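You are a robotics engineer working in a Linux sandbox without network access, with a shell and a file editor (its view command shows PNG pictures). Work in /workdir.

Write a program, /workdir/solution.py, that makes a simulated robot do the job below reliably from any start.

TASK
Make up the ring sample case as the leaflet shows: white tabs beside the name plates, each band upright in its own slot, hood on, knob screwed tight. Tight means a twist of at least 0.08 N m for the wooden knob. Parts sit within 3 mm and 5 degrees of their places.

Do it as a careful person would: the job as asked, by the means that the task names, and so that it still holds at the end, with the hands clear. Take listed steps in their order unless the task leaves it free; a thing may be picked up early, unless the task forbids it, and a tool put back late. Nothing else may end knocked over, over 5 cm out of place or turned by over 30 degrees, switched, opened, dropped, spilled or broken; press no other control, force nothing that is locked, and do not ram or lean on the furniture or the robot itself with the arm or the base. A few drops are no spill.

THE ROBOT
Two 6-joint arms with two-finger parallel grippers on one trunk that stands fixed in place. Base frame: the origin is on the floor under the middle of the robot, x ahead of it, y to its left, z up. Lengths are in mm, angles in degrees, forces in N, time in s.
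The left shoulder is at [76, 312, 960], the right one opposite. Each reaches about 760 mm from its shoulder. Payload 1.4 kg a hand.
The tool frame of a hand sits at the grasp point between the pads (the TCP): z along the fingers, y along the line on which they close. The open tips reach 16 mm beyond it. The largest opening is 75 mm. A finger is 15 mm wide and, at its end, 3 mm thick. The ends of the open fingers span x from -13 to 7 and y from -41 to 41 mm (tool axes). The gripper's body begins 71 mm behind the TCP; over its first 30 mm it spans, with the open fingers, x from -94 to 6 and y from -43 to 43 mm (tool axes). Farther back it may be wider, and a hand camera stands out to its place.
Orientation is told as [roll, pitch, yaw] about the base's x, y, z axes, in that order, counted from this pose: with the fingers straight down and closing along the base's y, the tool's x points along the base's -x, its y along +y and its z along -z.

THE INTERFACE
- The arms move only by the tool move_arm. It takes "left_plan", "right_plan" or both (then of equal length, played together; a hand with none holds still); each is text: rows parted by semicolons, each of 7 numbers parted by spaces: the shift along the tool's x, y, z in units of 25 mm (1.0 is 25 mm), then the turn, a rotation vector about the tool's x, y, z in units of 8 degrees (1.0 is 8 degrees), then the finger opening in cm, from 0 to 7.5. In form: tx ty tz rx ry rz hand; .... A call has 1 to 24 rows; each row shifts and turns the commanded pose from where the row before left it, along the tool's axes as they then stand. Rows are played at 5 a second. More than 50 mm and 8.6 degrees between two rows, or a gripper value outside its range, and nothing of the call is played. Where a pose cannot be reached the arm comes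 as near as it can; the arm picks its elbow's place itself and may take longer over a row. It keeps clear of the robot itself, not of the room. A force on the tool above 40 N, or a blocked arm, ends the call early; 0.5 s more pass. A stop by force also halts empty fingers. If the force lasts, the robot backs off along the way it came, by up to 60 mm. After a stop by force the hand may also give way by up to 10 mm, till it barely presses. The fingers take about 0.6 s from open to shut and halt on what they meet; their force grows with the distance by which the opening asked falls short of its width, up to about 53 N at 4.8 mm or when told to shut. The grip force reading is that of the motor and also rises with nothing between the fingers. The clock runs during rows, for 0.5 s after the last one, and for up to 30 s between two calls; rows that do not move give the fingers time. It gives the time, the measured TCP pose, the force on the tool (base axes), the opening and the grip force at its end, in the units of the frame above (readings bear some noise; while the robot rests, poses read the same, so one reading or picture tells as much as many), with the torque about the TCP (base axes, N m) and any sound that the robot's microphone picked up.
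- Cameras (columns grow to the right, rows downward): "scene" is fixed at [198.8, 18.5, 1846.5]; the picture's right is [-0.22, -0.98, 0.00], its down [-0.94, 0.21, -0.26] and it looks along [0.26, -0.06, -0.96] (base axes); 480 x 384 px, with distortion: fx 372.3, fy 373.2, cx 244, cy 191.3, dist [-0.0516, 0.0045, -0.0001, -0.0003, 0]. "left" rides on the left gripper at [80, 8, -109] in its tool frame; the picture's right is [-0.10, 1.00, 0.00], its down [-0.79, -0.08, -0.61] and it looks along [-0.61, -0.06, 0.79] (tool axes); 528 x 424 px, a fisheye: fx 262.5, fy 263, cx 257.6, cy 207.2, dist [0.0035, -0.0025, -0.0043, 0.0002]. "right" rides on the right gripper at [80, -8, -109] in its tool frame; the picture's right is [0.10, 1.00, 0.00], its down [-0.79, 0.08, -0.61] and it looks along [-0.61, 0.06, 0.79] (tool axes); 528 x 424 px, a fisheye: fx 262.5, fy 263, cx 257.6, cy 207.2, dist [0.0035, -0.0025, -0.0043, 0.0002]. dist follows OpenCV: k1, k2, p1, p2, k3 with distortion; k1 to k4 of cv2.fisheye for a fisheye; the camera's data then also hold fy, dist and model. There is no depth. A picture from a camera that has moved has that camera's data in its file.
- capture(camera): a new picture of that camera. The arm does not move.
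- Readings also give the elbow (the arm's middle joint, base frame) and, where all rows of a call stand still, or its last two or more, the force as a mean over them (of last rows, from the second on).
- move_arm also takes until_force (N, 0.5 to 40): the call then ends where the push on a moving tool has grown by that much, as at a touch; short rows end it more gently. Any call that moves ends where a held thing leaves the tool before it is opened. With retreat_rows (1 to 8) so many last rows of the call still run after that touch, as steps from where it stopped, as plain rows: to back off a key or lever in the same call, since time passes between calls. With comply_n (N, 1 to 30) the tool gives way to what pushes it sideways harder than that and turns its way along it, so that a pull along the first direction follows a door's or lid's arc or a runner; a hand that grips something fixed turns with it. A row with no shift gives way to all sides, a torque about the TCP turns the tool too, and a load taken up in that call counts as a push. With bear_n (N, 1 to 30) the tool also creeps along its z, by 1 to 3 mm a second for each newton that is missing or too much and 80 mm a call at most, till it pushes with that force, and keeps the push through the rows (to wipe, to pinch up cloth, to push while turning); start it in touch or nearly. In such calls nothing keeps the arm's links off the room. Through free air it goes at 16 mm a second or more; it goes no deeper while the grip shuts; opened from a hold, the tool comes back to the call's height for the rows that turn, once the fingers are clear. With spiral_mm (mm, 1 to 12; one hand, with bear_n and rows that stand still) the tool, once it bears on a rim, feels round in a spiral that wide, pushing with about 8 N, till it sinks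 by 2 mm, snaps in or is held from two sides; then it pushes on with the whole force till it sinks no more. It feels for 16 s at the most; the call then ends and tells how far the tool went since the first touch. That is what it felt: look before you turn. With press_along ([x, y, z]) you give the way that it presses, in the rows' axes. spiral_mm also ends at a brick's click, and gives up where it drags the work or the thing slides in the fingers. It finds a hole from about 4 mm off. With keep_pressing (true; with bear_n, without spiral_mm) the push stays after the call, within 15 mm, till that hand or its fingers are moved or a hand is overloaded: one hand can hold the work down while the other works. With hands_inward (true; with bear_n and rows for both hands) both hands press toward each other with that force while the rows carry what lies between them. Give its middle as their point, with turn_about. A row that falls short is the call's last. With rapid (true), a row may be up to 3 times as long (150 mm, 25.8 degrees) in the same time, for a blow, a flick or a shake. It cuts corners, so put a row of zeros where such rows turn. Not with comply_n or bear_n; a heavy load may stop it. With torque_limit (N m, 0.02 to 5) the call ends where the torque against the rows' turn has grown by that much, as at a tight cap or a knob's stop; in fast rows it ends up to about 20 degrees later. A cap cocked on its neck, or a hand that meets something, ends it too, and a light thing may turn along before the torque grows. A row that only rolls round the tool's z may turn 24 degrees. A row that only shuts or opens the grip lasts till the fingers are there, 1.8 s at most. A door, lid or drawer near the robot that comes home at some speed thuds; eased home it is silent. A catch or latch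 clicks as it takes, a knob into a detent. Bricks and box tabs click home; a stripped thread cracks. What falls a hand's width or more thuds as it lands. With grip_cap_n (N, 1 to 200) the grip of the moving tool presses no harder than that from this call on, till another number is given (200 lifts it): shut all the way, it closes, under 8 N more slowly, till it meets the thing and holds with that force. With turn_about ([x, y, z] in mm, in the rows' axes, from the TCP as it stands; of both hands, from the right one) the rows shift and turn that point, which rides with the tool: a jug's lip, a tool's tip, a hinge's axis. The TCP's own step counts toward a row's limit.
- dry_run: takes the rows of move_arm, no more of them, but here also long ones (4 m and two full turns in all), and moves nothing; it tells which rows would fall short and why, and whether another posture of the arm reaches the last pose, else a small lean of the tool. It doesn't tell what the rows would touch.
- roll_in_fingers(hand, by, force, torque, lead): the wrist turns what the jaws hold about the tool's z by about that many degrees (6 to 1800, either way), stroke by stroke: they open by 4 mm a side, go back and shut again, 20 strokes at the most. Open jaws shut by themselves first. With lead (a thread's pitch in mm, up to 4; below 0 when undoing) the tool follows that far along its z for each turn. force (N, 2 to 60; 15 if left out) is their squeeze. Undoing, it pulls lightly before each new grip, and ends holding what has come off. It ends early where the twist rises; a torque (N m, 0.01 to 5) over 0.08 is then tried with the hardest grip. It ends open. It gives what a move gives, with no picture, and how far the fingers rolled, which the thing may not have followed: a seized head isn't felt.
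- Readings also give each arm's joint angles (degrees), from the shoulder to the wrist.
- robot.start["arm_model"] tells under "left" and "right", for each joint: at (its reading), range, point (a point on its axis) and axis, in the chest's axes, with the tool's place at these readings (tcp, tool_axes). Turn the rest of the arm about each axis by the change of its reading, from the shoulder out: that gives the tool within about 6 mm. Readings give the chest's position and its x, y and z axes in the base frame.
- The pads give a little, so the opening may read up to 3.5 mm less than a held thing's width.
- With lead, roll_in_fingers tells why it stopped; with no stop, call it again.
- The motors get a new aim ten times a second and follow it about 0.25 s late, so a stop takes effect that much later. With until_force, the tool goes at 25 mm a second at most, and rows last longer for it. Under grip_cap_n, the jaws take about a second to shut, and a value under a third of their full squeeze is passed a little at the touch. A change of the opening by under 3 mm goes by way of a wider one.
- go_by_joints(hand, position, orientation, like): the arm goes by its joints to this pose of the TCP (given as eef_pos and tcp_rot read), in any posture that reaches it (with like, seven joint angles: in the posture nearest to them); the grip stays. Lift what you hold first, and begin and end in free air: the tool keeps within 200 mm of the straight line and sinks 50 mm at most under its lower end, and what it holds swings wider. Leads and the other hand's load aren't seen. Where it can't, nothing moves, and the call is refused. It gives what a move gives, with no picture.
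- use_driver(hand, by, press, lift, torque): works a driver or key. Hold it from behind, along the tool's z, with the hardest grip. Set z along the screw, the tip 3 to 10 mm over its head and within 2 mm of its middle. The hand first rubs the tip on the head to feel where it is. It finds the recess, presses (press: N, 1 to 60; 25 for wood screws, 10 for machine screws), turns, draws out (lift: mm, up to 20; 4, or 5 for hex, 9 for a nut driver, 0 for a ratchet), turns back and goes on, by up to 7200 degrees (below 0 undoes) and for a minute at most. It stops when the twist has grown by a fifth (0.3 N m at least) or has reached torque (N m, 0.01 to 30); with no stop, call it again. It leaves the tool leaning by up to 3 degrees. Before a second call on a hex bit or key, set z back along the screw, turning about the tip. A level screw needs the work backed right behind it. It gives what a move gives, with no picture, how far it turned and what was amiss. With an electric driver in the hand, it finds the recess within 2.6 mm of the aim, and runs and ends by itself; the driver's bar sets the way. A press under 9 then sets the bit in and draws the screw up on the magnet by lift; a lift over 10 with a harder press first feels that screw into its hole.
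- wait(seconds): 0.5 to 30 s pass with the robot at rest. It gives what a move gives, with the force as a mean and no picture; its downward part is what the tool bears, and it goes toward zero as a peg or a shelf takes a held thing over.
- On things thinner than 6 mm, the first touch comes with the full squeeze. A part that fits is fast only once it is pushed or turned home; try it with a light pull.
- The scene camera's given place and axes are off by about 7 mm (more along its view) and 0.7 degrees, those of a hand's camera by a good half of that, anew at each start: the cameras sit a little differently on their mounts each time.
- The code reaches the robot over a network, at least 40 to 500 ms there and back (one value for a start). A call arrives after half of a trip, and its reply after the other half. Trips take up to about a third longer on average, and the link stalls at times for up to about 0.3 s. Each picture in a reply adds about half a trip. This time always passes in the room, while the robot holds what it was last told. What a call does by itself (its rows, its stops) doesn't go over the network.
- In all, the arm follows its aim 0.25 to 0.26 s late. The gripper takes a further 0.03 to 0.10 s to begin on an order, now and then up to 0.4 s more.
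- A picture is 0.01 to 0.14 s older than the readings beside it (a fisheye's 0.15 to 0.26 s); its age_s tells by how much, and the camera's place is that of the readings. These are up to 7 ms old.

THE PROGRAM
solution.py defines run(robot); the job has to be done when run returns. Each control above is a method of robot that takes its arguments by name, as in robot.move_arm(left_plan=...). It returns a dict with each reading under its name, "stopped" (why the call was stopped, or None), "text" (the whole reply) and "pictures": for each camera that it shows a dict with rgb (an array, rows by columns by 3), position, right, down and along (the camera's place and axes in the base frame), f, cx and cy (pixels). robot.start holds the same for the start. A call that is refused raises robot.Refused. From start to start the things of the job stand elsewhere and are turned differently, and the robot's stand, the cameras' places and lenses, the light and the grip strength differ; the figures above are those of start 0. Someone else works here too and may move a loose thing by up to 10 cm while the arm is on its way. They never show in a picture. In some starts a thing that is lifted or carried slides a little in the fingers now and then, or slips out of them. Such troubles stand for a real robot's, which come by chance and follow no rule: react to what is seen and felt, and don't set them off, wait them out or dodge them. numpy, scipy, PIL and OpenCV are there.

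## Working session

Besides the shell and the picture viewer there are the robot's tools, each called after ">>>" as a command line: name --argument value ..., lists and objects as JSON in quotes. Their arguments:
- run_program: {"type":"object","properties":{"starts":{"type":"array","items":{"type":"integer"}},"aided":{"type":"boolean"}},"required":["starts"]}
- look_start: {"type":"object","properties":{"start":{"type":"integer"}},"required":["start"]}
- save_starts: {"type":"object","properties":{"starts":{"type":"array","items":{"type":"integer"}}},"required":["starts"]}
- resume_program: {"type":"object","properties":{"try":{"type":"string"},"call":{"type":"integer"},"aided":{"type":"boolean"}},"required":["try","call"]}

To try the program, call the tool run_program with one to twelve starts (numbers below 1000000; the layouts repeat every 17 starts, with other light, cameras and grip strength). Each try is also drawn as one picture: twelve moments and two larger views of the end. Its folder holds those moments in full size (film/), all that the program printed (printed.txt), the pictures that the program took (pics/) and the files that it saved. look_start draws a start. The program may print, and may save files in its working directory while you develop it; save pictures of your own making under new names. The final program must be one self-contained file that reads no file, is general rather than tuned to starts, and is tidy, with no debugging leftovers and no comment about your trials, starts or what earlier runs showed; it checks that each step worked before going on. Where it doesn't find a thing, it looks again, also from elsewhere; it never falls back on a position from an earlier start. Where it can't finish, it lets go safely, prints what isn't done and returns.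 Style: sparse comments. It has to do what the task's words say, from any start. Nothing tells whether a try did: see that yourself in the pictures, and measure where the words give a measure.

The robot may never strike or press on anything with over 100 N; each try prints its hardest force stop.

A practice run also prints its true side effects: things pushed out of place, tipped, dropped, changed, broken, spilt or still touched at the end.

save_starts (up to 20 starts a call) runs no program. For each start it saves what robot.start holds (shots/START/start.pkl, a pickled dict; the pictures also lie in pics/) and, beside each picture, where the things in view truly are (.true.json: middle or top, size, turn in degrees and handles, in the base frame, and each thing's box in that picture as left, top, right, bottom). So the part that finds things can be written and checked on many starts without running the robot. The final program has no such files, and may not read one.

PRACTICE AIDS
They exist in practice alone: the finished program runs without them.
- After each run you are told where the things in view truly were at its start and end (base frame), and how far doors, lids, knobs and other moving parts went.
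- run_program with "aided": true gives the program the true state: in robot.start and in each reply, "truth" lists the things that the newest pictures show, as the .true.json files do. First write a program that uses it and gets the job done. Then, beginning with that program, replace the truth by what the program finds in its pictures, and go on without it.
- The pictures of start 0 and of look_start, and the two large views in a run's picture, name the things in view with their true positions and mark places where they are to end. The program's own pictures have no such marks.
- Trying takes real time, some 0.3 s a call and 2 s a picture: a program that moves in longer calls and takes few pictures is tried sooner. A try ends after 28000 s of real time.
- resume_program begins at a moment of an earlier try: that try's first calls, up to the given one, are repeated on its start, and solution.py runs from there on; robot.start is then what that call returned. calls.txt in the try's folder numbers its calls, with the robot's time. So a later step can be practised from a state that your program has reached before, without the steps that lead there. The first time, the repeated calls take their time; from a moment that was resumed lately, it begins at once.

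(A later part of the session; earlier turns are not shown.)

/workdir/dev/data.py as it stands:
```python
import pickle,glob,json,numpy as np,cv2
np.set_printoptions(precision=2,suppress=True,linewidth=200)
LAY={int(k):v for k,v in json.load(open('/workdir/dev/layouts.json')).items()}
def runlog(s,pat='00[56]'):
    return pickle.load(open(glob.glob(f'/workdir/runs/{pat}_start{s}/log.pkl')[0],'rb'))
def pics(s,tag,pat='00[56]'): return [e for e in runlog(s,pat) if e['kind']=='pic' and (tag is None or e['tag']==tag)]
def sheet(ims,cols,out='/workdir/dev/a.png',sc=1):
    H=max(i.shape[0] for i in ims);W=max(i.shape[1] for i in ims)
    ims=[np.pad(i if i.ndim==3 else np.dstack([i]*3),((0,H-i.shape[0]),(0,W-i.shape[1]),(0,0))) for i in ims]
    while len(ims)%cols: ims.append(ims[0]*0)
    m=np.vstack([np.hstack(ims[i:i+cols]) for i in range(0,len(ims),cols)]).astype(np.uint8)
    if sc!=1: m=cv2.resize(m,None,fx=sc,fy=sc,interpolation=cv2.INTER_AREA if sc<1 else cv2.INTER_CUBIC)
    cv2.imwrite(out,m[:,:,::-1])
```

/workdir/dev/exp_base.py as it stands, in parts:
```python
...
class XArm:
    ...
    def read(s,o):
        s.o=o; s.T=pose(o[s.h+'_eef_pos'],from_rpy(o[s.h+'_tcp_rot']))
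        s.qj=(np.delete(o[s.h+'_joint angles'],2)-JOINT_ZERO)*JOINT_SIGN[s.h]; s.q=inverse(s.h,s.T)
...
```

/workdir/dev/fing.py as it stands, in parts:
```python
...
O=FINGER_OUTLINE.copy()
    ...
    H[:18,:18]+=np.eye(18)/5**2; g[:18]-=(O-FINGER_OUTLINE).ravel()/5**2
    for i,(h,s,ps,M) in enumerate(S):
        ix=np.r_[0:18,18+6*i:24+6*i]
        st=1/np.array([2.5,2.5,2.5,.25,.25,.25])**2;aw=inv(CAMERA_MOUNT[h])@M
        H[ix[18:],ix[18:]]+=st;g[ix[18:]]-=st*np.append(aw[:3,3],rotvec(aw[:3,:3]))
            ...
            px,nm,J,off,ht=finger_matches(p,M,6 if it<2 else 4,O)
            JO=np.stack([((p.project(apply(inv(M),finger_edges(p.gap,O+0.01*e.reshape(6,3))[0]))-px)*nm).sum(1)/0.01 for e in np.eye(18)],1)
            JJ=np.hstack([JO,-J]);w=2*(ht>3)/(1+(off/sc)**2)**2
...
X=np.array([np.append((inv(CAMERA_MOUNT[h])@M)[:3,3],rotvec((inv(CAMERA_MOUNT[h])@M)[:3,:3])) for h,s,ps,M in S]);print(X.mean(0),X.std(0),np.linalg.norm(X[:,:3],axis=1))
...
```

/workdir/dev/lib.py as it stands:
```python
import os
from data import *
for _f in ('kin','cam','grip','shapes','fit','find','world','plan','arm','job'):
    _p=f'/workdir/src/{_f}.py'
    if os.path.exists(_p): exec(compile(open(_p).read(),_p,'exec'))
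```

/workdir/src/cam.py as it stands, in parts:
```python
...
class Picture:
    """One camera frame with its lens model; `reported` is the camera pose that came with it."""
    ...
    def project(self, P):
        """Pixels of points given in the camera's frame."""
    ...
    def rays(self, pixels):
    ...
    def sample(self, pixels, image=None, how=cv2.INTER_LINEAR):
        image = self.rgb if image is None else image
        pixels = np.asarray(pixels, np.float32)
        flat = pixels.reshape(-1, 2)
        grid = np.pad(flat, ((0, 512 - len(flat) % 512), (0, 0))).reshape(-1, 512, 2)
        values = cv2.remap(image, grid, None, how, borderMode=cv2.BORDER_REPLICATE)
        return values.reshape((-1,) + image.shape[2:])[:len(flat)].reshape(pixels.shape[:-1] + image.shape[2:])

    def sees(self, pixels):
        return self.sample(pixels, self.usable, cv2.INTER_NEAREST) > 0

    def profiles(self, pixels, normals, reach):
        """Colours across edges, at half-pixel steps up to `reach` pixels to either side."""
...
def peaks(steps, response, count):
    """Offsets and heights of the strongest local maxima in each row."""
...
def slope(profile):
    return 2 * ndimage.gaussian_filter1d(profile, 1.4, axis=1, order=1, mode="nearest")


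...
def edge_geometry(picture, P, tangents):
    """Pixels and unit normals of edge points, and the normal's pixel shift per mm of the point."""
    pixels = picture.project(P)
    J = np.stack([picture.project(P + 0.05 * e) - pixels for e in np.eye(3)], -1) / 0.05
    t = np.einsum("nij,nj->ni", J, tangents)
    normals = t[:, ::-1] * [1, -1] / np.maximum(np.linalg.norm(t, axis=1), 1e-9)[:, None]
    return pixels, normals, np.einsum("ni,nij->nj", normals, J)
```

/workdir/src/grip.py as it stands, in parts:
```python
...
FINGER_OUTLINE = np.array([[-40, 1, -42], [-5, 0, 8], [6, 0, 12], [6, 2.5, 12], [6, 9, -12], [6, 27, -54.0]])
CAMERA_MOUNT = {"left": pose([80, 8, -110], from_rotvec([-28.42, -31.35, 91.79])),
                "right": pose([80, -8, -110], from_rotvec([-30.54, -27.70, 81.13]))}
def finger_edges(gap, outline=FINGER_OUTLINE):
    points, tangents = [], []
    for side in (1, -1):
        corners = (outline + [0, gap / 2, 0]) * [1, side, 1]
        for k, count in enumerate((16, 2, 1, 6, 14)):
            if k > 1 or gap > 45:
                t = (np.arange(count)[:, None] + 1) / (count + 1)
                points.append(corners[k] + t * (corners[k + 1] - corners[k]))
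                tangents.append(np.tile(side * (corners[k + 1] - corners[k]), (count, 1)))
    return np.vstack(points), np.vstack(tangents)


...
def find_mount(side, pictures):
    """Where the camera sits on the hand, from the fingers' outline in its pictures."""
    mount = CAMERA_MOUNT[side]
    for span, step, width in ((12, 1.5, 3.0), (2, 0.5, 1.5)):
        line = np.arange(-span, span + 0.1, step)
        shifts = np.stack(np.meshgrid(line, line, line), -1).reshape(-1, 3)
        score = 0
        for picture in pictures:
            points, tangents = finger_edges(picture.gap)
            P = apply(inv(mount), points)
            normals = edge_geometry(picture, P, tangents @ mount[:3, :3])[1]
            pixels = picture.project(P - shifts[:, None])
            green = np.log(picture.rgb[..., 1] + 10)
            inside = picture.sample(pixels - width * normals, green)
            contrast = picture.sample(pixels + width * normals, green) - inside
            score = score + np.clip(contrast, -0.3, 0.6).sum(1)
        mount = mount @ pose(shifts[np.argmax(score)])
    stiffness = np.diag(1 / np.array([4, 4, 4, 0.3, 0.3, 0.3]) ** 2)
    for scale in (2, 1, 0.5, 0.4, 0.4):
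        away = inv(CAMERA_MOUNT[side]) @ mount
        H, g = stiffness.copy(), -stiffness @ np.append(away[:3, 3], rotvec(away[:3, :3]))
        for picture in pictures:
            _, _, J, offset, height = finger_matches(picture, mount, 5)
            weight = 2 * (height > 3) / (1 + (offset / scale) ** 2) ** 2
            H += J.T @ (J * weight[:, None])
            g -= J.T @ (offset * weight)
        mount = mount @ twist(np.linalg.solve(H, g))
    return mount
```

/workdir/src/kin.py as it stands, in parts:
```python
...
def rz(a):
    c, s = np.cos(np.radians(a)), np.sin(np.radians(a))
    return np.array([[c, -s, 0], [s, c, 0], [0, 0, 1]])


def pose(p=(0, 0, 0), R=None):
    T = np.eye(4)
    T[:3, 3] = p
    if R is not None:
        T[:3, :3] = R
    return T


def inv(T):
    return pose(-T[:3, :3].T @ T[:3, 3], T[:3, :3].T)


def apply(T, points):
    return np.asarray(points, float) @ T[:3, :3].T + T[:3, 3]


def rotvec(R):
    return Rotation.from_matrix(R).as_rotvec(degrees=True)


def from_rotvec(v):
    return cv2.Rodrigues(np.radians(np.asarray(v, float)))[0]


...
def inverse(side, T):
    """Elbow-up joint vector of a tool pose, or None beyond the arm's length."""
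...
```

View /workdir/dev/a.png

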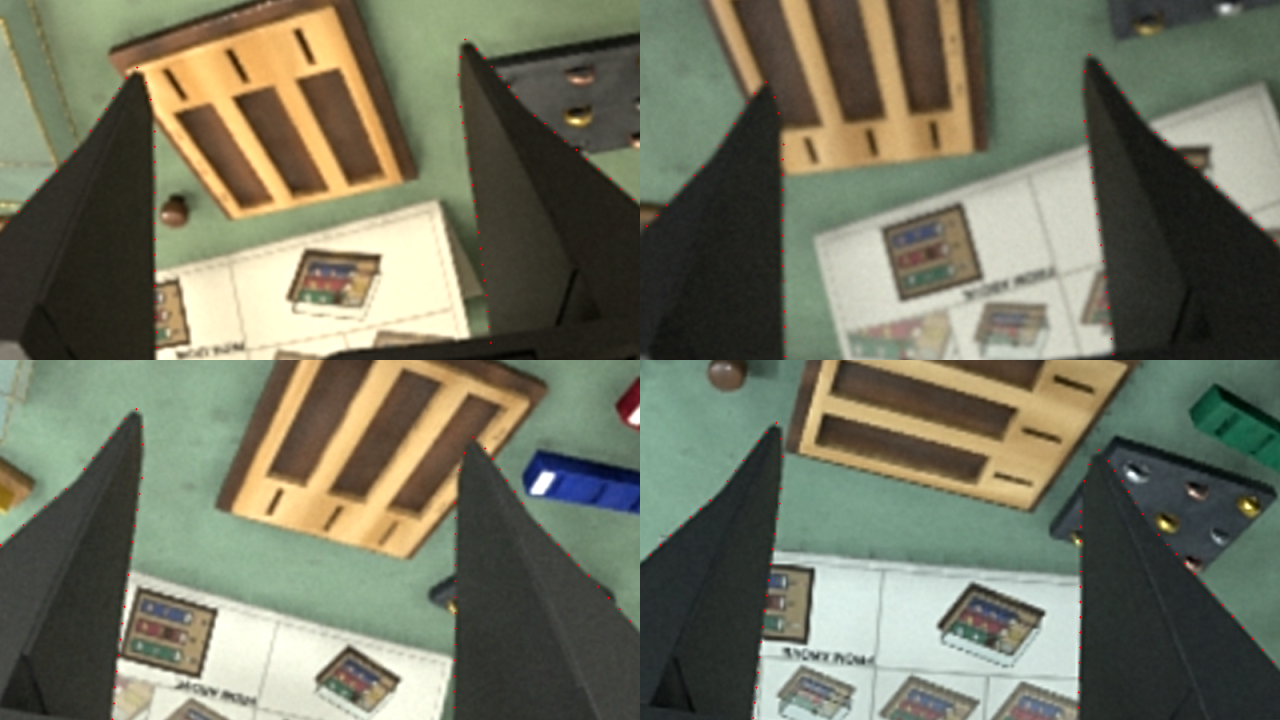

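```bash
cd /workdir/dev; python3 - <<'E'
import re
s=open('../src/grip.py').read()
s=re.sub(r'FINGER_OUTLINE = .*\n','FINGER_OUTLINE = np.array([[-46, 2, -36], [-15, 0, 0], [-5, 0, 12], [6, 0, 14], [6, 2, 14], [6, 7.5, -12], [6, 23.5, -51.0]])\n',s,1)
s=s.replace('(16, 2, 1, 6, 14)','(11, 4, 2, 1, 6, 13)').replace('if k > 1 or gap > 45','if k > 2 or gap > 28')
s=s.replace('np.meshgrid(line, line, line)','np.meshgrid(line, line, 2 * line)').replace('((12, 1.5, 3.0)','((9, 1.5, 3.0)').replace('[4, 4, 4, 0.3, 0.3, 0.3]','[3, 3, 7, 0.25, 0.25, 0.25]')
open('../src/grip.py','w').write(s)
s=open('fing.py').read()
s=s.replace('24+6','27+6').replace('18','21').replace('reshape(6,3)','reshape(7,3)').replace('[2.5,2.5,2.5,','[2.2,2.2,6,')
s=s.replace("    for i,(h,s,ps,M) in enumerate(S):","""    for a,b in ((9,12),(11,14),(7,10),(4,7)):
        v=np.zeros(n);v[a]=1;v[b]=-1;H+=1e4*np.outer(v,v);g-=1e4*v*(O.ravel()[a]-O.ravel()[b])
    for i,(h,s,ps,M) in enumerate(S):""",1)
s+="\nprint(X[:,:3].T)\npickle.dump({(h,s):M for h,s,ps,M in S},open('mounts.pkl','wb'))\n"
open('fing.py','w').write(s)
E
python3 fing.py
```

```text
0 0.2618231326341629
1 0.21179191023111343
2 0.21860779076814651
3 0.20669867098331451
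4 0.1988946869969368
5 0.19397056102752686
6 0.19257193058729172
[[-48.65   2.16 -33.53]
 [-17.1   -0.03   1.02]
 [ -3.    -0.03  16.81]
 [  7.89  -0.03  12.55]
 [  7.89   1.75  12.55]
 [  8.41   6.31 -14.62]
 [  7.79  22.47 -51.63]]
[ 0.09  0.05  0.06  0.09  0.07  0.05  0.07  0.06  0.06  0.06  0.06  0.04  0.    0.01  0.04 -0.14  0.39 -0.03  0.12  0.13  0.05  0.08  0.03  0.04 -0.01 -0.   -0.   -0.03  0.01 -0.04 -0.    0.04  0.04
  0.04  0.02  0.04 -0.08 -0.06  0.03  0.03 -0.02 -0.   -0.02 -0.01  0.    0.05  0.04  0.03  0.01  0.05  0.    0.   -0.05  0.6   0.01  0.08  0.07  0.02 -0.05 -0.1  -0.06 -0.01 -0.1  -0.05 -0.08 -0.07
 -0.06 -0.05 -0.03 -0.01 -0.06 -0.08 -0.05 -0.08]
[ 0.3   0.09  0.4   0.02  0.1  -0.  ] [2.06 1.96 6.   0.16 0.34 0.22] [ 6.46  3.85  2.64  2.72  9.04  7.76  2.2   2.85  3.62  2.55  9.89  5.    2.54  5.89  4.13  5.28 15.59  3.53  7.3   4.55  6.84  4.59  7.74 12.35  1.94  5.23  4.99 13.81  3.43  6.79  4.15  5.69  7.61
  5.58]
[[ 2.66 -3.45  0.94 -2.09 -1.13 -0.51  1.09  0.4  -0.    1.08 -4.26 -0.78  1.29 -1.33 -1.07  2.64 -2.71  2.55  1.71  4.51  2.59 -0.06  1.95  1.68 -0.63 -2.91  3.62 -0.45 -0.   -2.06  1.02  2.85
   1.58 -0.37]
 [ 0.67  1.57  0.58  1.6  -2.33 -2.26  0.02  0.74 -2.2  -2.17 -2.42  1.44 -1.99 -3.32  3.27  0.53  1.47  2.37  2.36 -0.59 -2.33 -0.99 -0.51 -0.47  1.79  2.84  2.2   2.1   2.86 -2.83 -3.13  1.56
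   0.94 -0.32]
 [-5.85 -0.71  2.4   0.7  -8.66 -7.4  -1.91  2.72  2.87 -0.78  8.59 -4.72 -0.93  4.68  2.28 -4.55 15.28 -0.59 -6.69  0.23  5.89  4.49 -7.48 12.22  0.41  3.29  2.64 13.64 -1.89 -5.83 -2.53  4.67
  -7.38 -5.56]]<stdin>:3: DeprecationWarning: 'count' is passed as positional argument
```

```bash
cd /workdir; python3 - <<'E'
import re
s=open('src/grip.py').read()
s=re.sub(r'FINGER_OUTLINE = .*\n','''FINGER_OUTLINE = np.array([[-48.65, 2.16, -33.53], [-17.1, -0.03, 1.02], [-3, -0.03, 16.81], [7.89, -0.03, 12.55],
                           [7.89, 1.75, 12.55], [8.41, 6.31, -14.62], [7.79, 22.47, -51.63]])
''',s,count=1)
s+='''

def corners(lo, hi):
    return np.array([[x, y, z] for x in (lo[0], hi[0]) for y in (lo[1], hi[1]) for z in (lo[2], hi[2])], float)


def mask_gripper(picture, mount):
    finger = np.vstack([FINGER_OUTLINE, [[8, 29, -62], [8, 29, -76], [8, 1, -76], [-90, 2, -62], [-90, 29, -62]]])
    parts = [(finger + [0, picture.gap / 2, 0]) * [1, side, 1] for side in (1, -1)]
    parts += [corners((-94, y, -130), (8, y + 16, -57)) for y in range(-48, 48, 16)]
    mask = np.zeros_like(picture.usable)
    for part in parts:
        pixels = np.round(picture.project(apply(inv(mount), part))).astype(np.int32)
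        cv2.fillConvexPoly(mask, cv2.convexHull(pixels), 1)
    picture.usable[cv2.dilate(mask, np.ones((5, 5), np.uint8)) > 0] = 0
'''
open('src/grip.py','w').write(s)
E
cat > src/shapes.py <<'E'


# ------------------------------------------------------------------ shapes
# Each part's frame has its origin under its middle. Colours hold for pictures
# that are balanced on the table's colour.

COLOURS = {"table": (100, 122, 96), "unknown": (100, 100, 100), "deck": (205, 160, 95), "walnut": (92, 66, 48),
           "green": (14, 72, 44), "red": (125, 24, 34), "blue": (22, 36, 110), "tab": (215, 212, 192),
           "rack": (62, 62, 60), "strip": (170, 120, 70), "rose": (205, 130, 95), "yellow": (185, 145, 35),
           "white": (170, 170, 160), "hollow": (8, 10, 10), "slot": (60, 42, 25), "paper": (205, 200, 180)}
PAINT = {name: k for k, name in enumerate(COLOURS)}
PALETTE = np.array(list(COLOURS.values()), float)
SIDE_SHADE = 0.6


class Block:
    """A box with pockets (x0, x1, y0, y1, floor height, floor colour, wall colour) in its top."""

    def __init__(self, lo, hi, colour, pockets=(), edges="all"):
        self.lo, self.hi = np.array(lo, float), np.array(hi, float)
        self.colour, self.pockets, self.edges = colour, pockets, edges

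    def segments(self):
        def loop(x0, x1, y0, y1, z):
            c = [(x0, y0, z), (x1, y0, z), (x1, y1, z), (x0, y1, z)]
            return [(c[k], c[(k + 1) % 4]) for k in range(4)]

        if not self.edges:
            return []
        top, foot = (loop(self.lo[0], self.hi[0], self.lo[1], self.hi[1], z) for z in (self.hi[2], self.lo[2]))
        rims = [s for pocket in self.pockets for s in loop(*pocket[:4], self.hi[2])]
        if self.edges == "top":
            return top + rims
        return top + rims + foot + [(a[0], b[0]) for a, b in zip(top, foot)]

    def cast(self, origin, rays):
        """Distance, colour index and shading of where each ray meets the block."""
        a, b = (self.lo - origin) / rays, (self.hi - origin) / rays
        enter = np.minimum(a, b)
        distance = enter.max(1)
        distance[(distance > np.maximum(a, b).min(1)) | (distance < 0)] = np.inf
        level = enter.argmax(1) == 2
        paint = np.full(len(rays), PAINT[self.colour])
        on_top = np.flatnonzero(level & np.isfinite(distance))
        x, y = (origin[:2] + distance[on_top, None] * rays[on_top, :2]).T
        for x0, x1, y0, y1, floor, floor_colour, wall_colour in self.pockets:
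            k = on_top[(x > x0) & (x < x1) & (y > y0) & (y < y1)]
            leave = np.maximum(([x0, y0, floor] - origin) / rays[k], ([x1, y1, self.hi[2]] - origin) / rays[k])
            distance[k], level[k] = leave.min(1), leave.argmin(1) == 2
            paint[k] = np.where(level[k], PAINT[floor_colour], PAINT[wall_colour])
        return distance, paint, np.where(level, 1.0, SIDE_SHADE)


class Shape:
    def __init__(self, blocks, spacing=4.0, counts=None):
        self.blocks = blocks
        self.lo, self.hi = np.min([b.lo for b in blocks], 0), np.max([b.hi for b in blocks], 0)
        segments = np.array([s for b in blocks for s in b.segments()], float).reshape(-1, 2, 3)
        self.counts = counts or [max(1, round(np.linalg.norm(b - a) / spacing) - 1) for a, b in segments]
        t = np.concatenate([np.zeros(0)] + [(np.arange(n) + 1) / (n + 1) for n in self.counts])
        self.segment = np.repeat(np.arange(len(segments)), self.counts)
        self.tangents = (segments[:, 1] - segments[:, 0])[self.segment]
        self.points = segments[self.segment, 0] + t[:, None] * self.tangents


def cast(bodies, rays):
    """Distance, colour index and colour along rays, for (shape, pose in the camera's frame) pairs."""
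    distance = np.full(len(rays), np.inf)
    paint, shade = np.zeros(len(rays), int), np.ones(len(rays))
    for shape, T in bodies:
        middle = apply(T, (shape.lo + shape.hi) / 2)
        near = np.flatnonzero(middle @ middle - (rays @ middle) ** 2 < np.sum((shape.hi - shape.lo) ** 2) / 4)
        if not len(near):
            continue
        origin, local = inv(T)[:3, 3], rays[near] @ T[:3, :3] + 1e-12
        for block in shape.blocks:
            d, p, s = block.cast(origin, local)
            nearer = d < distance[near]
            k = near[nearer]
            distance[k], paint[k], shade[k] = d[nearer], p[nearer], s[nearer]
    return distance, paint, PALETTE[paint] * shade[:, None]


def balance(picture, camera):
    """Scale the picture's channels so that the table has its standard colour."""
    x, y = np.meshgrid(np.arange(200, 720, 8.0), np.arange(-480, 560, 8.0))
    pixels = picture.project(apply(inv(camera), np.stack([x, y, 0 * x + TABLE], -1).reshape(-1, 3)))
    colours = picture.sample(pixels[picture.sees(pixels)])
    r, g, b = np.log(colours + 1).T
    like = (g - r > 0.04) & (g - r < 0.55) & (g - b > 0.02) & (g - b < 0.6) & (2 * g - r - b > 0.27) & (g > 3.4)
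    if like.sum() < 30:
        return False
    colours = colours[like]
    lit = colours[colours[:, 1] >= np.percentile(colours[:, 1], 35)]
    picture.rgb = picture.rgb * (PALETTE[0] / np.median(lit, 0)).astype(np.float32)
    return True


class Matches:
    """Edge points of one body with the places where the picture may show each of them."""

    def __init__(self, points, normals, pixels, offsets, quality, segment):
        self.points, self.normals, self.pixels = points, normals, pixels
        self.offsets, self.quality, self.segment = offsets, quality, segment

    def residuals(self, picture, T, scale):
        """Pixel misses, their weights, the points in the camera's frame and the misses' gradients."""
        P = apply(T, self.points)
        pixels = picture.project(P)
        J = np.stack([((picture.project(P + 0.05 * e) - pixels) * self.normals).sum(1) for e in np.eye(3)], 1) / 0.05
        miss = self.offsets - ((pixels - self.pixels) * self.normals).sum(1)[:, None]
        weight = self.quality / (1 + (miss / scale) ** 2) ** 2
        best = np.arange(len(P)), weight.argmax(1)
        return miss[best], weight[best], P, J


def match_edges(picture, shape, T, bodies, reach):
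    P = apply(T, shape.points)
    pixels, normals, _ = edge_geometry(picture, P, shape.tangents @ T[:3, :3].T)
    k = np.flatnonzero(picture.sees(pixels + 2 * normals) & picture.sees(pixels - 2 * normals))
    length = np.linalg.norm(P[k], axis=1)
    k = k[cast(bodies, P[k] / length[:, None])[0] > length - 1.0]
    beside = pixels[k] + np.array([-2.4, -0.4, 0.4, 2.4])[:, None, None] * normals[k]
    _, paint, colour = cast(bodies, picture.rays(beside.reshape(-1, 2)))
    paint, colour = paint.reshape(4, -1), colour.reshape(4, -1, 3)
    step = colour[2] - colour[1]
    size = np.linalg.norm(step, axis=1)
    crowding = np.maximum(*(((colour[j + 1] - colour[j]) * step).sum(1) for j in (0, 2))) / np.maximum(size, 1) ** 2
    keep = (size > 30) & (crowding < 0.4) & (paint != PAINT["unknown"]).all(0)
    k, step, size, crease = k[keep], step[keep], size[keep], (paint[1] == paint[2])[keep]
    if not len(k):
        return None
    steps, profile = picture.profiles(pixels[k], normals[k], reach)
    change = slope(profile)
    along = np.einsum("nsc,nc->ns", change, step / size[:, None])
    strength = np.linalg.norm(change, axis=2)
    offsets, height = peaks(steps, strength * np.clip(2.5 * along / (strength + 1e-6) - 0.7, 0, 1), 3)
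    quality = np.clip(height / (0.12 * size[:, None] + 3), 0, 1) ** 2 * np.where(crease, 0.5, 1.0)[:, None]
    return Matches(shape.points[k], normals[k], pixels[k], offsets, quality, shape.segment[k])


TABLE = 740.0
E
cd dev; cat > fitcase.py <<'E'
from lib import *
import time
MO=pickle.load(open('mounts.pkl','rb'))
def load(e,s):
    p=Picture(e['pic']);p.gap=e['gap'];p.h=e['h'];p.mount=MO[e['h'],s];mask_gripper(p,p.mount)
    p.tool=p.reported@inv(CAMERA_MOUNT[p.h]);p.cam=p.tool@p.mount;balance(p,p.cam);p.e=e;p.s=s;return p
def case(v,counts=None):
    bx,by,bz,dx,dy,p0,p1,pw,row,s0,s1,sw=v
    pk=[(p0,p1,r*row-pw,r*row+pw,bz,'walnut','deck') for r in(-1,0,1)]+[(s0,s1,r*row-sw,r*row+sw,bz,'slot','slot') for r in (-1,0,1)]
    return Shape([Block((-bx,-by,0),(bx,by,bz),'walnut'),Block((-dx,-dy,bz),(dx,dy,20),'deck',pk)],5,counts)
V=np.array([100,86,12,90,75,-41,81,16,46,-80,-48,2.6])
def fit6(p,shape,T,reaches=(20,10,5,3),others=[]):
    for reach in reaches:
        m=match_edges(p,shape,T,[(shape,T)]+[(s,T@D) for s,D in others],reach)
        if m is None: return T,None,0
        for sc in np.geomspace(reach*.8,reach*.25,5):
            r,w,P,J=m.residuals(p,T,sc);c=T[:3,3]
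            JJ=np.hstack([J,np.radians(np.cross(P-c,J))])
            d=np.linalg.solve(JJ.T@(JJ*w[:,None])+np.eye(6)*.1*sc**2,JJ.T@(r*w))
            T=pose(c+d[:3],from_rotvec(d[3:])@T[:3,:3])
    return T,m,w.mean()
def draw(p,Tm,sc=2):
    im=np.clip(cv2.resize(p.rgb,None,fx=sc,fy=sc,interpolation=cv2.INTER_CUBIC),0,255)
    for T,m in Tm:
        if m is None: continue
        r,w,P,J=m.residuals(p,T,1)
        for x,ww in zip(p.project(P),w): cv2.circle(im,(int((x[0]+.5)*sc),int((x[1]+.5)*sc)),1,(0,255,255) if ww>.3 else (255,0,0),-1)
    return im
def truth(s,name):
    t=LAY[s%17][name];return pose([*t['centre'][:2],TABLE],rz(t['yaw']))
if __name__=='__main__':
    S=case(V);D=[]
    for s in range(17,34):
        for e in pics(s,None):
            if e['cam']=='scene': continue
            p=load(e,s);T0=inv(p.cam)@truth(s,'wooden case base');best=None
            for d in [(0,0),(12,0),(-12,0),(0,12),(0,-12),(15,15),(-15,15),(15,-15),(-15,-15),(30,0),(-30,0),(0,30),(0,-30)]:
                T,m,q=fit6(p,S,T0@pose([*d,0]))
                if best is None or q>best[2]: best=T,m,q
                if q>.6: break
            p.T,p.m,p.q=best;D.append(p)
        print(s,np.array([p.q for p in D if p.s==s]))
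    G=[p for p in D if p.q>.4 and p.e['tag']=='case' and len(p.m.points)>150]
    for it in range(4):
        S=case(V);n=len(V);H=np.zeros((n+3,n+3));g=np.zeros(n+3)
        dP=[(case(V+.01*e,S.counts).points-S.points)/.01 for e in np.eye(n)]
        for p in G:
            p.T,m,p.q=fit6(p,S,p.T,(4,3));r,w,P,J=m.residuals(p,p.T,.7)
            k=[np.flatnonzero((S.points==x).all(1))[0] for x in m.points]
            JS=np.stack([((d[k]@p.T[:3,:3].T)*J).sum(1) for d in dP]+[((m.pixels-p.centre)*m.normals).sum(1)/100,m.normals[:,0],m.normals[:,1]],1)
            JP=np.hstack([J,np.radians(np.cross(P,J))]);sw=np.sqrt(w)[:,None]
            Q=np.linalg.qr(JP*sw)[0];A=JS*sw;A-=Q@(Q.T@A);p.A=A;p.b=r*sw[:,0]
            H+=A.T@A;g+=A.T@p.b
        H[0,0]+=1e7;d=np.linalg.solve(H,g);V+=d[:n];print(V,d[n:],np.mean([p.q for p in G]),len(G))
    for s in range(17,23):
        for h in('left','right'):
            A=np.vstack([p.A[:,-3:] for p in G if p.s==s and p.h==h]);b=np.hstack([p.b for p in G if p.s==s and p.h==h]);print(s,h,np.linalg.lstsq(A,b)[0],(inv(CAMERA_MOUNT[h])@MO[h,s])[:3,3])
    S=case(V)
    for p in D: p.T,p.m,p.q=fit6(p,S,p.T,(5,3))
    pickle.dump([dict(s=p.s,h=p.h,T=p.T,q=p.q,n=0 if p.m is None else len(p.m.points),tool=p.tool,mount=p.mount,tag=p.e['tag'],qc=p.e['qc'],qr=p.e['q']) for p in D],open('casefits.pkl','wb'))
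    sheet([draw(p,[(p.T,p.m)],1.5) for p in G[::50]],2)
E
time python3 fitcase.py
```

```text
17 [0.52 0.53 0.44 0.44 0.41 0.44 0.48 0.46 0.46 0.51 0.48 0.53 0.5  0.5  0.41 0.53 0.44 0.45]
18 [0.51 0.54 0.45 0.44 0.49 0.34 0.47 0.27 0.39 0.48 0.43 0.49 0.51 0.44 0.41 0.41 0.51 0.45]
19 [0.56 0.44 0.47 0.36 0.44 0.42 0.31 0.36 0.42 0.57 0.48 0.47 0.44 0.34 0.43 0.49 0.47 0.35]
20 [0.61 0.54 0.5  0.39 0.48 0.42 0.47 0.4  0.48 0.49 0.48 0.58 0.49 0.49 0.48 0.35 0.5  0.39]
21 [0.56 0.53 0.48 0.5  0.34 0.44 0.48 0.46 0.34 0.55 0.51 0.48 0.49 0.46 0.5  0.36 0.46 0.45]
22 [0.56 0.43 0.5  0.38 0.28 0.41 0.34 0.32 0.36 0.6  0.47 0.55 0.44 0.39 0.47 0.37 0.37 0.45]
23 [0.45 0.4  0.51 0.37 0.38 0.4  0.49 0.46 0.49 0.59 0.51 0.44 0.46 0.49 0.48 0.46 0.4  0.46]
24 [0.54 0.4  0.43 0.4  0.54 0.42 0.41 0.43 0.49 0.68 0.6  0.54 0.41 0.37 0.48 0.49 0.45 0.43]
25 [0.47 0.53 0.58 0.49 0.44 0.41 0.35 0.33 0.38 0.64 0.62 0.48 0.41 0.48 0.48 0.43 0.41 0.42]
26 [0.58 0.48 0.48 0.43 0.47 0.43 0.37 0.34 0.52 0.42 0.46 0.52 0.38 0.41 0.4  0.32 0.36 0.42]
27 [0.55 0.45 0.46 0.43 0.43 0.31 0.4  0.41 0.41 0.58 0.54 0.53 0.47 0.39 0.47 0.42 0.43 0.55]
28 [0.52 0.45 0.53 0.47 0.44 0.52 0.43 0.46 0.47 0.52 0.49 0.49 0.51 0.33 0.49 0.41 0.5  0.41]
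29 [0.48 0.47 0.51 0.4  0.4  0.37 0.47 0.43 0.44 0.55 0.49 0.53 0.43 0.49 0.46 0.47 0.47 0.39]
30 [0.46 0.48 0.39 0.35 0.54 0.41 0.34 0.39 0.33 0.54 0.5  0.57 0.42 0.42 0.45 0.56 0.52 0.5 ]
31 [0.51 0.51 0.44 0.42 0.35 0.37 0.46 0.44 0.41 0.47 0.46 0.46 0.46 0.47 0.44 0.39 0.42 0.5 ]
32 [0.53 0.45 0.53 0.42 0.37 0.62 0.39 0.38 0.39 0.58 0.55 0.51 0.39 0.53 0.4  0.45 0.49 0.53]
33 [0.56 0.21 0.51 0.4  0.45 0.39 0.32 0.41 0.45 0.44 0.43 0.47 0.4  0.46 0.41 0.48 0.4  0.42]
[100.    85.92  11.92  89.69  74.63 -41.58  80.58  15.92  46.8  -80.58 -49.1    2.54] [0.2  1.14 0.79] 0.45311183516775255 149
[100.    85.89  11.86  89.55  74.47 -41.85  80.41  15.89  47.16 -80.83 -49.51   2.56] [0.21 1.2  0.96] 0.5720304793504857 149
[100.    85.87  11.82  89.5   74.43 -41.94  80.35  15.89  47.24 -80.93 -49.62   2.57] [0.28 1.21 1.32] 0.6571845779768272 149
[100.    85.86  11.8   89.48  74.41 -41.97  80.33  15.9   47.25 -80.98 -49.65   2.58] [0.3  1.2  1.37] 0.6631965308135086 149
17 left [0.63 1.23 1.12] [ 2.66  0.67 -5.85]
17 right [0.13 0.36 2.72] [ 2.55  2.37 -0.59]
18 left [ 0.22 -0.1   0.29] [-3.45  1.57 -0.71]
18 right [0.28 3.23 2.2 ] [ 1.71  2.36 -6.69]
19 left [ 0.15  1.11 -0.12] [0.94 0.58 2.4 ]
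19 right [ 0.03  1.11 -0.46] [ 4.51 -0.59  0.23]
20 left [0.39 0.57 3.96] [-2.09  1.6   0.7 ]
20 right [0.34 1.4  1.25] [ 2.59 -2.33  5.89]
21 left [0.15 0.15 0.79] [-1.13 -2.33 -8.66]
21 right [0.3  0.56 1.38] [-0.06 -0.99  4.49]
22 left [ 0.46 -0.73  1.37] [-0.51 -2.26 -7.4 ]
22 right [0.77 0.96 3.1 ] [ 1.95 -0.51 -7.48]
real	3m20.737s
user	3m23.100s
sys	0m3.607s
```

View /workdir/dev/a.png

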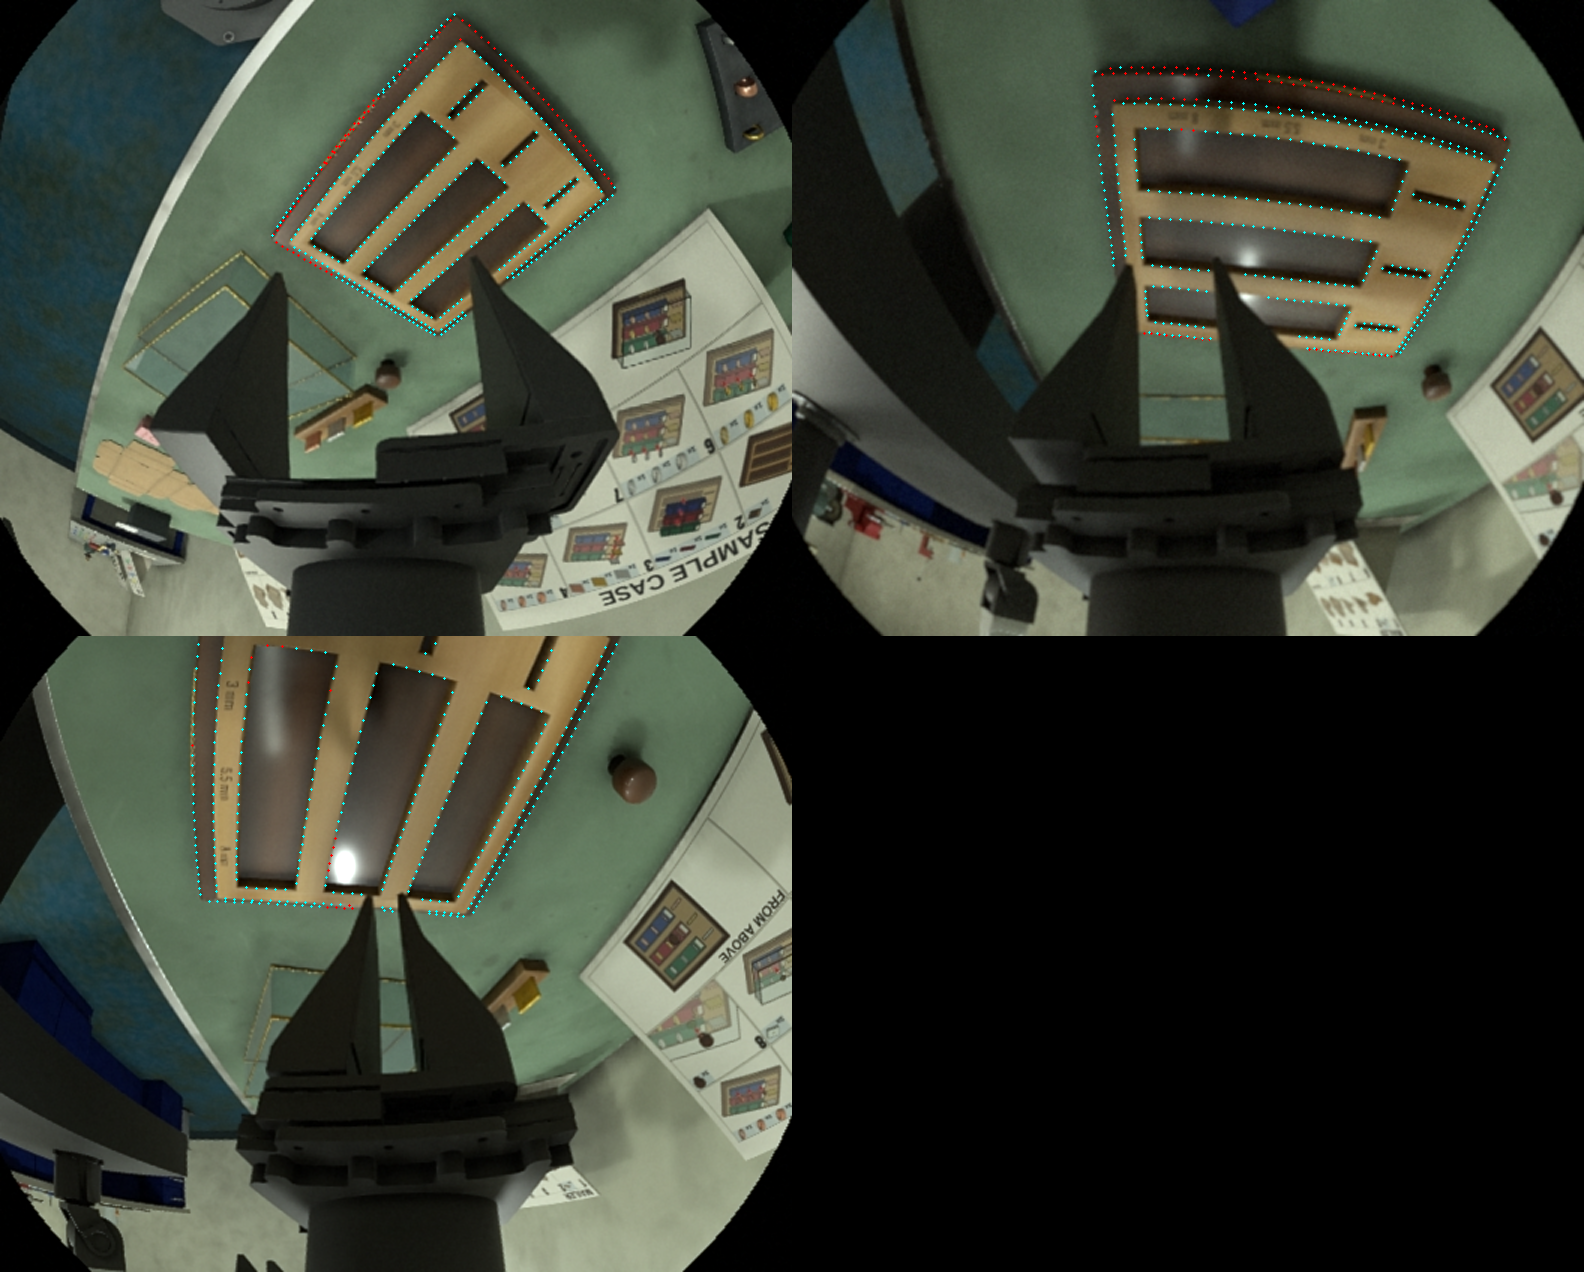

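```bash
cd /workdir/dev; cat > an1.py <<'E'
from fitcase import *
D=pickle.load(open('casefits.pkl','rb'))
for s in (17,19,22,25):
  for h in('left','right'):
    for d in D:
        if d['s']!=s or d['h']!=h or d['q']<.5 or d['n']<120: continue
        Tt=truth(s,'wooden case base')@inv(d['T'])@inv(d['mount'])
        qt=inverse(h,Tt);qr=inverse(h,d['tool'])
        if qt is None or qr is None: continue
        print(s,h[0],qr.round(),'dq',(qt-qr).round(1),'dp',(Tt[:3,3]-d['tool'][:3,3]).round(1),'dr',rotvec(Tt[:3,:3]@d['tool'][:3,:3].T).round(1))
E
python3 an1.py | sed 's/  */ /g'
```

```text
17 l [ 21. 0. 103. 67. -1. -10.] dq [ 3.9 -4.1 1.9 -1.2 -2. -2.9] dp [-9.6 11.8 9.2] dr [ 0. -3.8 0.8]
17 l [-15. -1. 105. 67. 2. 14.] dq [ 1.1 -4.5 2.5 -2. -1.6 -3. ] dp [-3.7 3.7 7.9] dr [-1.9 -3.5 -2.2]
17 l [-43. 10. 94. 67. 4. 27.] dq [-0.9 -3.4 2.4 -2.5 -0.3 -0. ] dp [-4.8 -3.8 7. ] dr [-2.6 -2.3 -1. ]
17 l [-40. 57. 42. 80. -0. -2.] dq [-0.9 -6.6 11. -9.2 -0.3 1.2] dp [-3.4 -9. 2.4] dr [-3.4 -3.4 0.3]
17 l [-38. 54. 58. 56. -9. -10.] dq [-0.9 -3.8 6.3 -3.2 1.3 1.1] dp [-10.9 2.3 2.4] dr [ 0.5 -1.1 0.4]
17 l [-47. 53. 57. 61. 4. -62.] dq [-0.4 -3.2 5.6 -5.5 -1.3 2.6] dp [-4.9 -6.2 0.8] dr [-3.6 -1. 1.9]
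17 l [-32. 46. 74. 52. -1. 89.] dq [-0.8 -4. 6.4 -6.1 -0.2 -2.3] dp [-6.9 -4.5 5.3] dr [-1.8 -3.3 -3.1]
17 l [-35. 60. 49. 68. -14. -80.] dq [-0.1 -5.3 9.6 -8.2 -0.4 2.9] dp [-2.3 -1.5 2.7] dr [-2.3 -2.3 2.6]
17 l [-30. 59. 49. 74. 1. 48.] dq [-0.6 -6. 10.7 -8.7 -1. -1.4] dp [-5.3 -4.9 1.1] dr [-2.9 -3. -2. ]
17 r [-21. 0. 103. 67. 1. 10.] dq [-1.4 1.4 -2.7 3.1 -0.6 0.7] dp [-4.5 -7.5 5.7] dr [ 0.1 1.9 -0.8]
17 r [ 15. -1. 105. 67. -2. -14.] dq [-0.8 1. -2.1 2.4 -0.7 3.1] dp [ 0.6 -8. 5. ] dr [-1.4 1.1 2.2]
17 r [ 43. 10. 93. 67. -4. -26.] dq [-1.3 0.2 -0.7 1.5 -0.9 3. ] dp [ 4.7 -12. 2. ] dr [-1.9 0. 1.5]
17 r [34. 48. 71. 59. 13. 43.] dq [-0.1 0.5 -1.3 2.3 -1.6 -0.3] dp [-0.4 -6.7 1.9] dr [-2.2 0.4 -0.4]
17 r [39. 39. 75. 55. 7. 38.] dq [-1.6 3.5 -1.4 2.7 1.1 4.1] dp [ 0.7 -14.2 -20.1] dr [-2.3 3.6 2.6]
17 r [ 41. 47. 66. 63. -17. -68.] dq [-0.2 0.8 -1.3 1.6 -0.4 5.4] dp [-1.6 -7. -0.2] dr [-2.4 1.6 4.9]
17 r [38. 55. 61. 60. 1. 40.] dq [-0. 0.8 -1.3 2.2 -1.7 -1.6] dp [-1.6 -6.4 0.8] dr [-2.3 0.3 -1.7]
17 r [40. 45. 74. 55. 2. 80.] dq [-0.6 1.6 -1.8 2.3 -0.9 -1.1] dp [ 1.6 -8.6 -3.9] dr [-1.9 1.1 -1.8]
17 r [ 37. 50. 64. 56. -3. -35.] dq [ 0.1 1. -1.7 2. -0.9 4.2] dp [-0.4 -5.7 -0.6] dr [-2.2 0.3 4.1]
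19 l [-14. -1. 105. 67. 2. 13.] dq [ 2.8 -1.9 0.6 -0.4 -0.4 1.4] dp [ 1.1 10.5 5.2] dr [-1. -1.5 4.1]
19 l [-42. 9. 95. 67. 4. 26.] dq [-0.4 -2.5 1.9 -1. 0.5 4.6] dp [-4.7 -0.9 4.2] dr [-1.5 -1.2 4.2]
19 l [-54. 16. 124. 30. -12. -24.] dq [-0.4 -2.2 1.2 0.2 2. 8. ] dp [-5.4 3.8 6.3] dr [0.8 0.1 7.7]
19 l [-54. 35. 92. 44. -9. 11.] dq [-0.5 -2.8 4.5 -3.9 0.4 1.3] dp [-5.2 2. 0.1] dr [-1.5 -1.3 0.9]
19 l [-48. 27. 97. 43. -1. 42.] dq [-1.2 -1.3 2.3 -1.8 -0. 2.2] dp [-8.9 -4. -0.6] dr [-0.9 -0.1 1. ]
19 l [-48. 15. 117. 31. -6. -2.] dq [-0.6 -1.1 0.9 -0.2 1.3 8.3] dp [-6.1 -1.9 2.7] dr [-0.5 1. 7.7]
19 l [-60. 31. 99. 40. -5. -61.] dq [-0. -1.9 2.5 -2.4 0.4 7.9] dp [-5.1 4.2 2.3] dr [-1.5 0.2 7.8]
19 l [-55. 31. 97. 42. -6. -3.] dq [-1. -1.8 2.8 -2.4 0.9 1.8] dp [-6.6 -0.1 0.1] dr [-0.7 -1.1 0.9]
19 r [-22. 0. 103. 68. 1. 10.] dq [-1.5 -1.6 -1.5 4.7 -1.1 0.7] dp [-17.5 -4.2 14.1] dr [-0.5 1.9 -0.9]
19 r [ 14. -1. 105. 67. -2. -14.] dq [-1.1 1.7 -1.9 2.4 0.3 5.1] dp [ 0.1 -8.3 1.7] dr [-1. 2. 4.]
19 r [ 42. 10. 93. 68. -4. -26.] dq [-2.2 0.1 -0.3 1.9 -0.9 4.7] dp [ 5.8 -18.8 0.9] dr [-2.6 0.5 2.3]
19 r [57. 38. 78. 68. 5. 40.] dq [-2. 1. -2.3 3.3 -1.7 0.3] dp [ 12.7 -13.7 5.3] dr [-2.6 -0.3 -1.5]
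19 r [ 59. 23. 102. 55. -9. -102.] dq [-1.1 2. -2.1 3.1 -0.6 8.9] dp [ 0.8 -13. -3.1] dr [-3.9 2. 7.7]
19 r [ 54. 23. 105. 35. -1. 3.] dq [-0.7 1.6 -1.9 3.8 -1.2 -0.1] dp [ 1.9 -10.9 -3.3] dr [-3.5 1.2 -1.1]
19 r [69. 39. 87. 53. -0. 44.] dq [-2.4 0.8 -1.2 1.6 -1.2 1.1] dp [18.2 -9.9 0.6] dr [-1.6 -0.7 -1.3]
19 r [61. 37. 94. 45. -1. 30.] dq [-0.2 2.2 -2.1 4.2 -0.8 6.8] dp [ 3.2 -10.4 -3.9] dr [-4.5 1.3 6.6]
19 r [ 51. 22. 111. 46. -2. -108.] dq [-0.5 1.8 -2. 2.4 -0.9 8.8] dp [-1.5 -8.6 -4. ] dr [-2.7 0.9 8.3]
22 l [ 22. 1. 103. 67. -1. -10.] dq [ 3.2 0.1 -0.5 2.2 -1.3 2.7] dp [-10.3 5.4 2.3] dr [-2.2 1. 5.7]
22 l [-15. -1. 106. 67. 2. 13.] dq [ 2.6 0.8 -1.8 2.5 -0.6 -0.3] dp [-0.2 10.3 4.9] dr [-0.2 1.6 2.2]
22 l [-42. 9. 94. 67. 4. 26.] dq [ 2.7 -0.7 0.3 1.5 -0.2 0.3] dp [ 3.4 15.2 2.1] dr [0.6 1. 3. ]
22 l [-47. 32. 97. 49. -5. -99.] dq [ 1.3 0.1 -1.1 2.9 0.8 6. ] dp [ 0.5 16.1 3.6] dr [2.3 1.1 7.3]
22 l [-53. 34. 99. 47. 8. -30.] dq [ 1.3 0.3 -0.4 1.7 -0.1 0.4] dp [2. 9.2 0.6] dr [1.1 1. 1.7]
22 l [-50. 39. 84. 56. -4. -9.] dq [ 0.6 0.2 0.6 0.2 2.1 -1.3] dp [ 5.3 10.8 -3.1] dr [ 2.1 -1. -0.7]
22 l [-34. 34. 98. 47. 1. 46.] dq [ 0. 0.7 -1. 2.1 -0.5 -1.4] dp [-4.5 2.5 0.6] dr [ 0.6 1.8 -1.4]
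22 l [-42. 26. 109. 38. -5. 77.] dq [ 0.4 0.2 -0.3 1.8 0.9 -1.6] dp [-1.8 8.6 -1.8] dr [ 1.9 0.5 -1.2]
22 r [-21. 1. 103. 67. 1. 10.] dq [-1.6 -0.3 -1.9 3. -1.8 -2.7] dp [-9.3 -7.9 10.2] dr [-1. 1.3 -4.5]
22 r [ 14. -1. 105. 67. -2. -13.] dq [-2.3 -0.2 -0.1 0.4 -1. 1.2] dp [ 1.7 -14.3 1. ] dr [-1.2 -0. -1.3]
22 r [ 42. 9. 94. 67. -4. -26.] dq [-1.7 -1. 0.6 0.6 -1.8 -0.1] dp [ 5.7 -14.4 2.2] dr [-1.5 -1. -2.1]
22 r [44. 44. 79. 48. 10. 13.] dq [-0.3 -2.2 0.8 2.4 -3.1 -4.7] dp [ -2.1 -12.7 12.5] dr [-2.9 -0.5 -5.3]
22 r [ 40. 44. 73. 68. 3. -59.] dq [ 0.8 0.2 -0.1 -0.5 -1.9 1.6] dp [ 0.7 0. -2.6] dr [-1. -1.5 2.5]
22 r [ 46. 44. 75. 62. -6. -42.] dq [-0.4 -0.1 -0.2 1.4 -0.9 -4.2] dp [ 0.4 -3.6 1.8] dr [-1.2 -0.3 -4.5]
22 r [ 49. 46. 62. 76. -10. -69.] dq [ 0. 0.2 0.3 -0.9 -1.7 1.4] dp [ 4.7 -2.2 -3.2] dr [-0.9 -1.3 1.5]
22 r [ 46. 43. 84. 59. -9. -87.] dq [ 0.9 1.2 -2.9 4.5 -2.6 1.3] dp [-3.1 -5.7 4.5] dr [-3.9 0.3 2.5]
22 r [ 49. 33. 90. 46. -1. -15.] dq [-0.2 0.6 -0.5 1.6 -2.3 -5.1] dp [ 0.7 -5.3 -2.1] dr [-1.9 0.1 -5.6]
25 l [ 22. 0. 104. 67. -2. -11.] dq [-0.1 0.8 -2.1 2.7 3.8 -2.6] dp [-6.6 10.8 6.6] dr [ 3.3 2.8 -2.2]
25 l [-15. -2. 106. 67. 2. 13.] dq [ 0.2 1. -2. 1.5 3.2 -6.4] dp [ 5.3 14. 4.8] dr [ 4.2 -0.2 -5.7]
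25 l [-43. 9. 94. 67. 4. 27.] dq [ 0.5 -0.4 -0.7 1. 3.5 -6.1] dp [ 8.9 15. 4.8] dr [ 3.6 -2.6 -4.9]
25 l [-29. 25. 97. 58. 0. 34.] dq [-3.1 -0.9 -2. 2.8 4.2 -5.6] dp [-3.1 -0.6 13.1] dr [ 3.7 -2.1 -8.7]
25 l [-37. 41. 81. 56. 1. -58.] dq [-1.1 0.7 -2. 2. 3.4 -0.7] dp [ 3.4 -0. 6.4] dr [ 3.1 -1.5 -1.7]
25 l [-29. 37. 82. 65. 11. 49.] dq [-2.1 0.8 -1.7 0.4 3.2 -8.7] dp [ 1.3 -0.6 2.7] dr [ 3. -0.2 -10.8]
25 l [-33. 34. 98. 54. -6. -81.] dq [-1.3 1. -2.2 1.9 4.2 -0.8] dp [6.4 1.2 4.7] dr [ 3.8 -1.7 -2.5]
25 l [-30. 26. 109. 36. 4. -16.] dq [-2.1 0.8 -1.8 2.5 3.1 -7.9] dp [2.3 0.4 4.5] dr [ 4.9 -0.3 -9.5]
25 r [ 14. -1. 105. 67. -2. -14.] dq [-0.8 -1.5 1.1 0.2 0.8 -1.8] dp [-5.3 -1.3 1.7] dr [ 1.1 0. -2.5]
25 r [ 42. 10. 93. 68. -4. -26.] dq [-2.4 -2.5 2.9 -0.8 -0.1 -1.4] dp [ 1.6 -15.4 0.2] dr [ 0.5 -0.3 -3.9]
25 r [ 49. 49. 63. 58. -9. -34.] dq [-0.8 -2.9 3. 0.3 -0.2 -2.2] dp [ -2.5 -11.4 9. ] dr [ 0. 0.2 -3. ]
25 r [52. 55. 49. 69. 8. 16.] dq [-0.5 -0.4 1.5 -0.6 -1.1 -4. ] dp [ 1.2 -5.4 -2.9] dr [-1.1 0.1 -4.6]
25 r [ 55. 65. 36. 78. -18. -65.] dq [-0.4 -1. 2.4 -1.2 0.7 0.9] dp [-0.3 -3.3 -1.7] dr [0.1 0.8 0.5]
25 r [ 52. 64. 41. 67. -6. -50.] dq [ 0.3 -0.3 1.5 1.2 -2.8 -5.7] dp [-2. -7.9 -4.1] dr [-2.7 -0.8 -5.6]
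25 r [ 46. 59. 50. 64. -3. -85.] dq [ 0.4 -0.3 1.4 -0.3 -0.9 0.8] dp [-4.3 -3.3 -4.9] dr [-1.3 -0.1 1.1]
25 r [ 47. 54. 56. 62. -4. -82.] dq [-1. 0.6 0.9 0. -0.7 -4.4] dp [ 6.6 -8.1 -9.2] dr [-0.9 0.7 -5.4]
```

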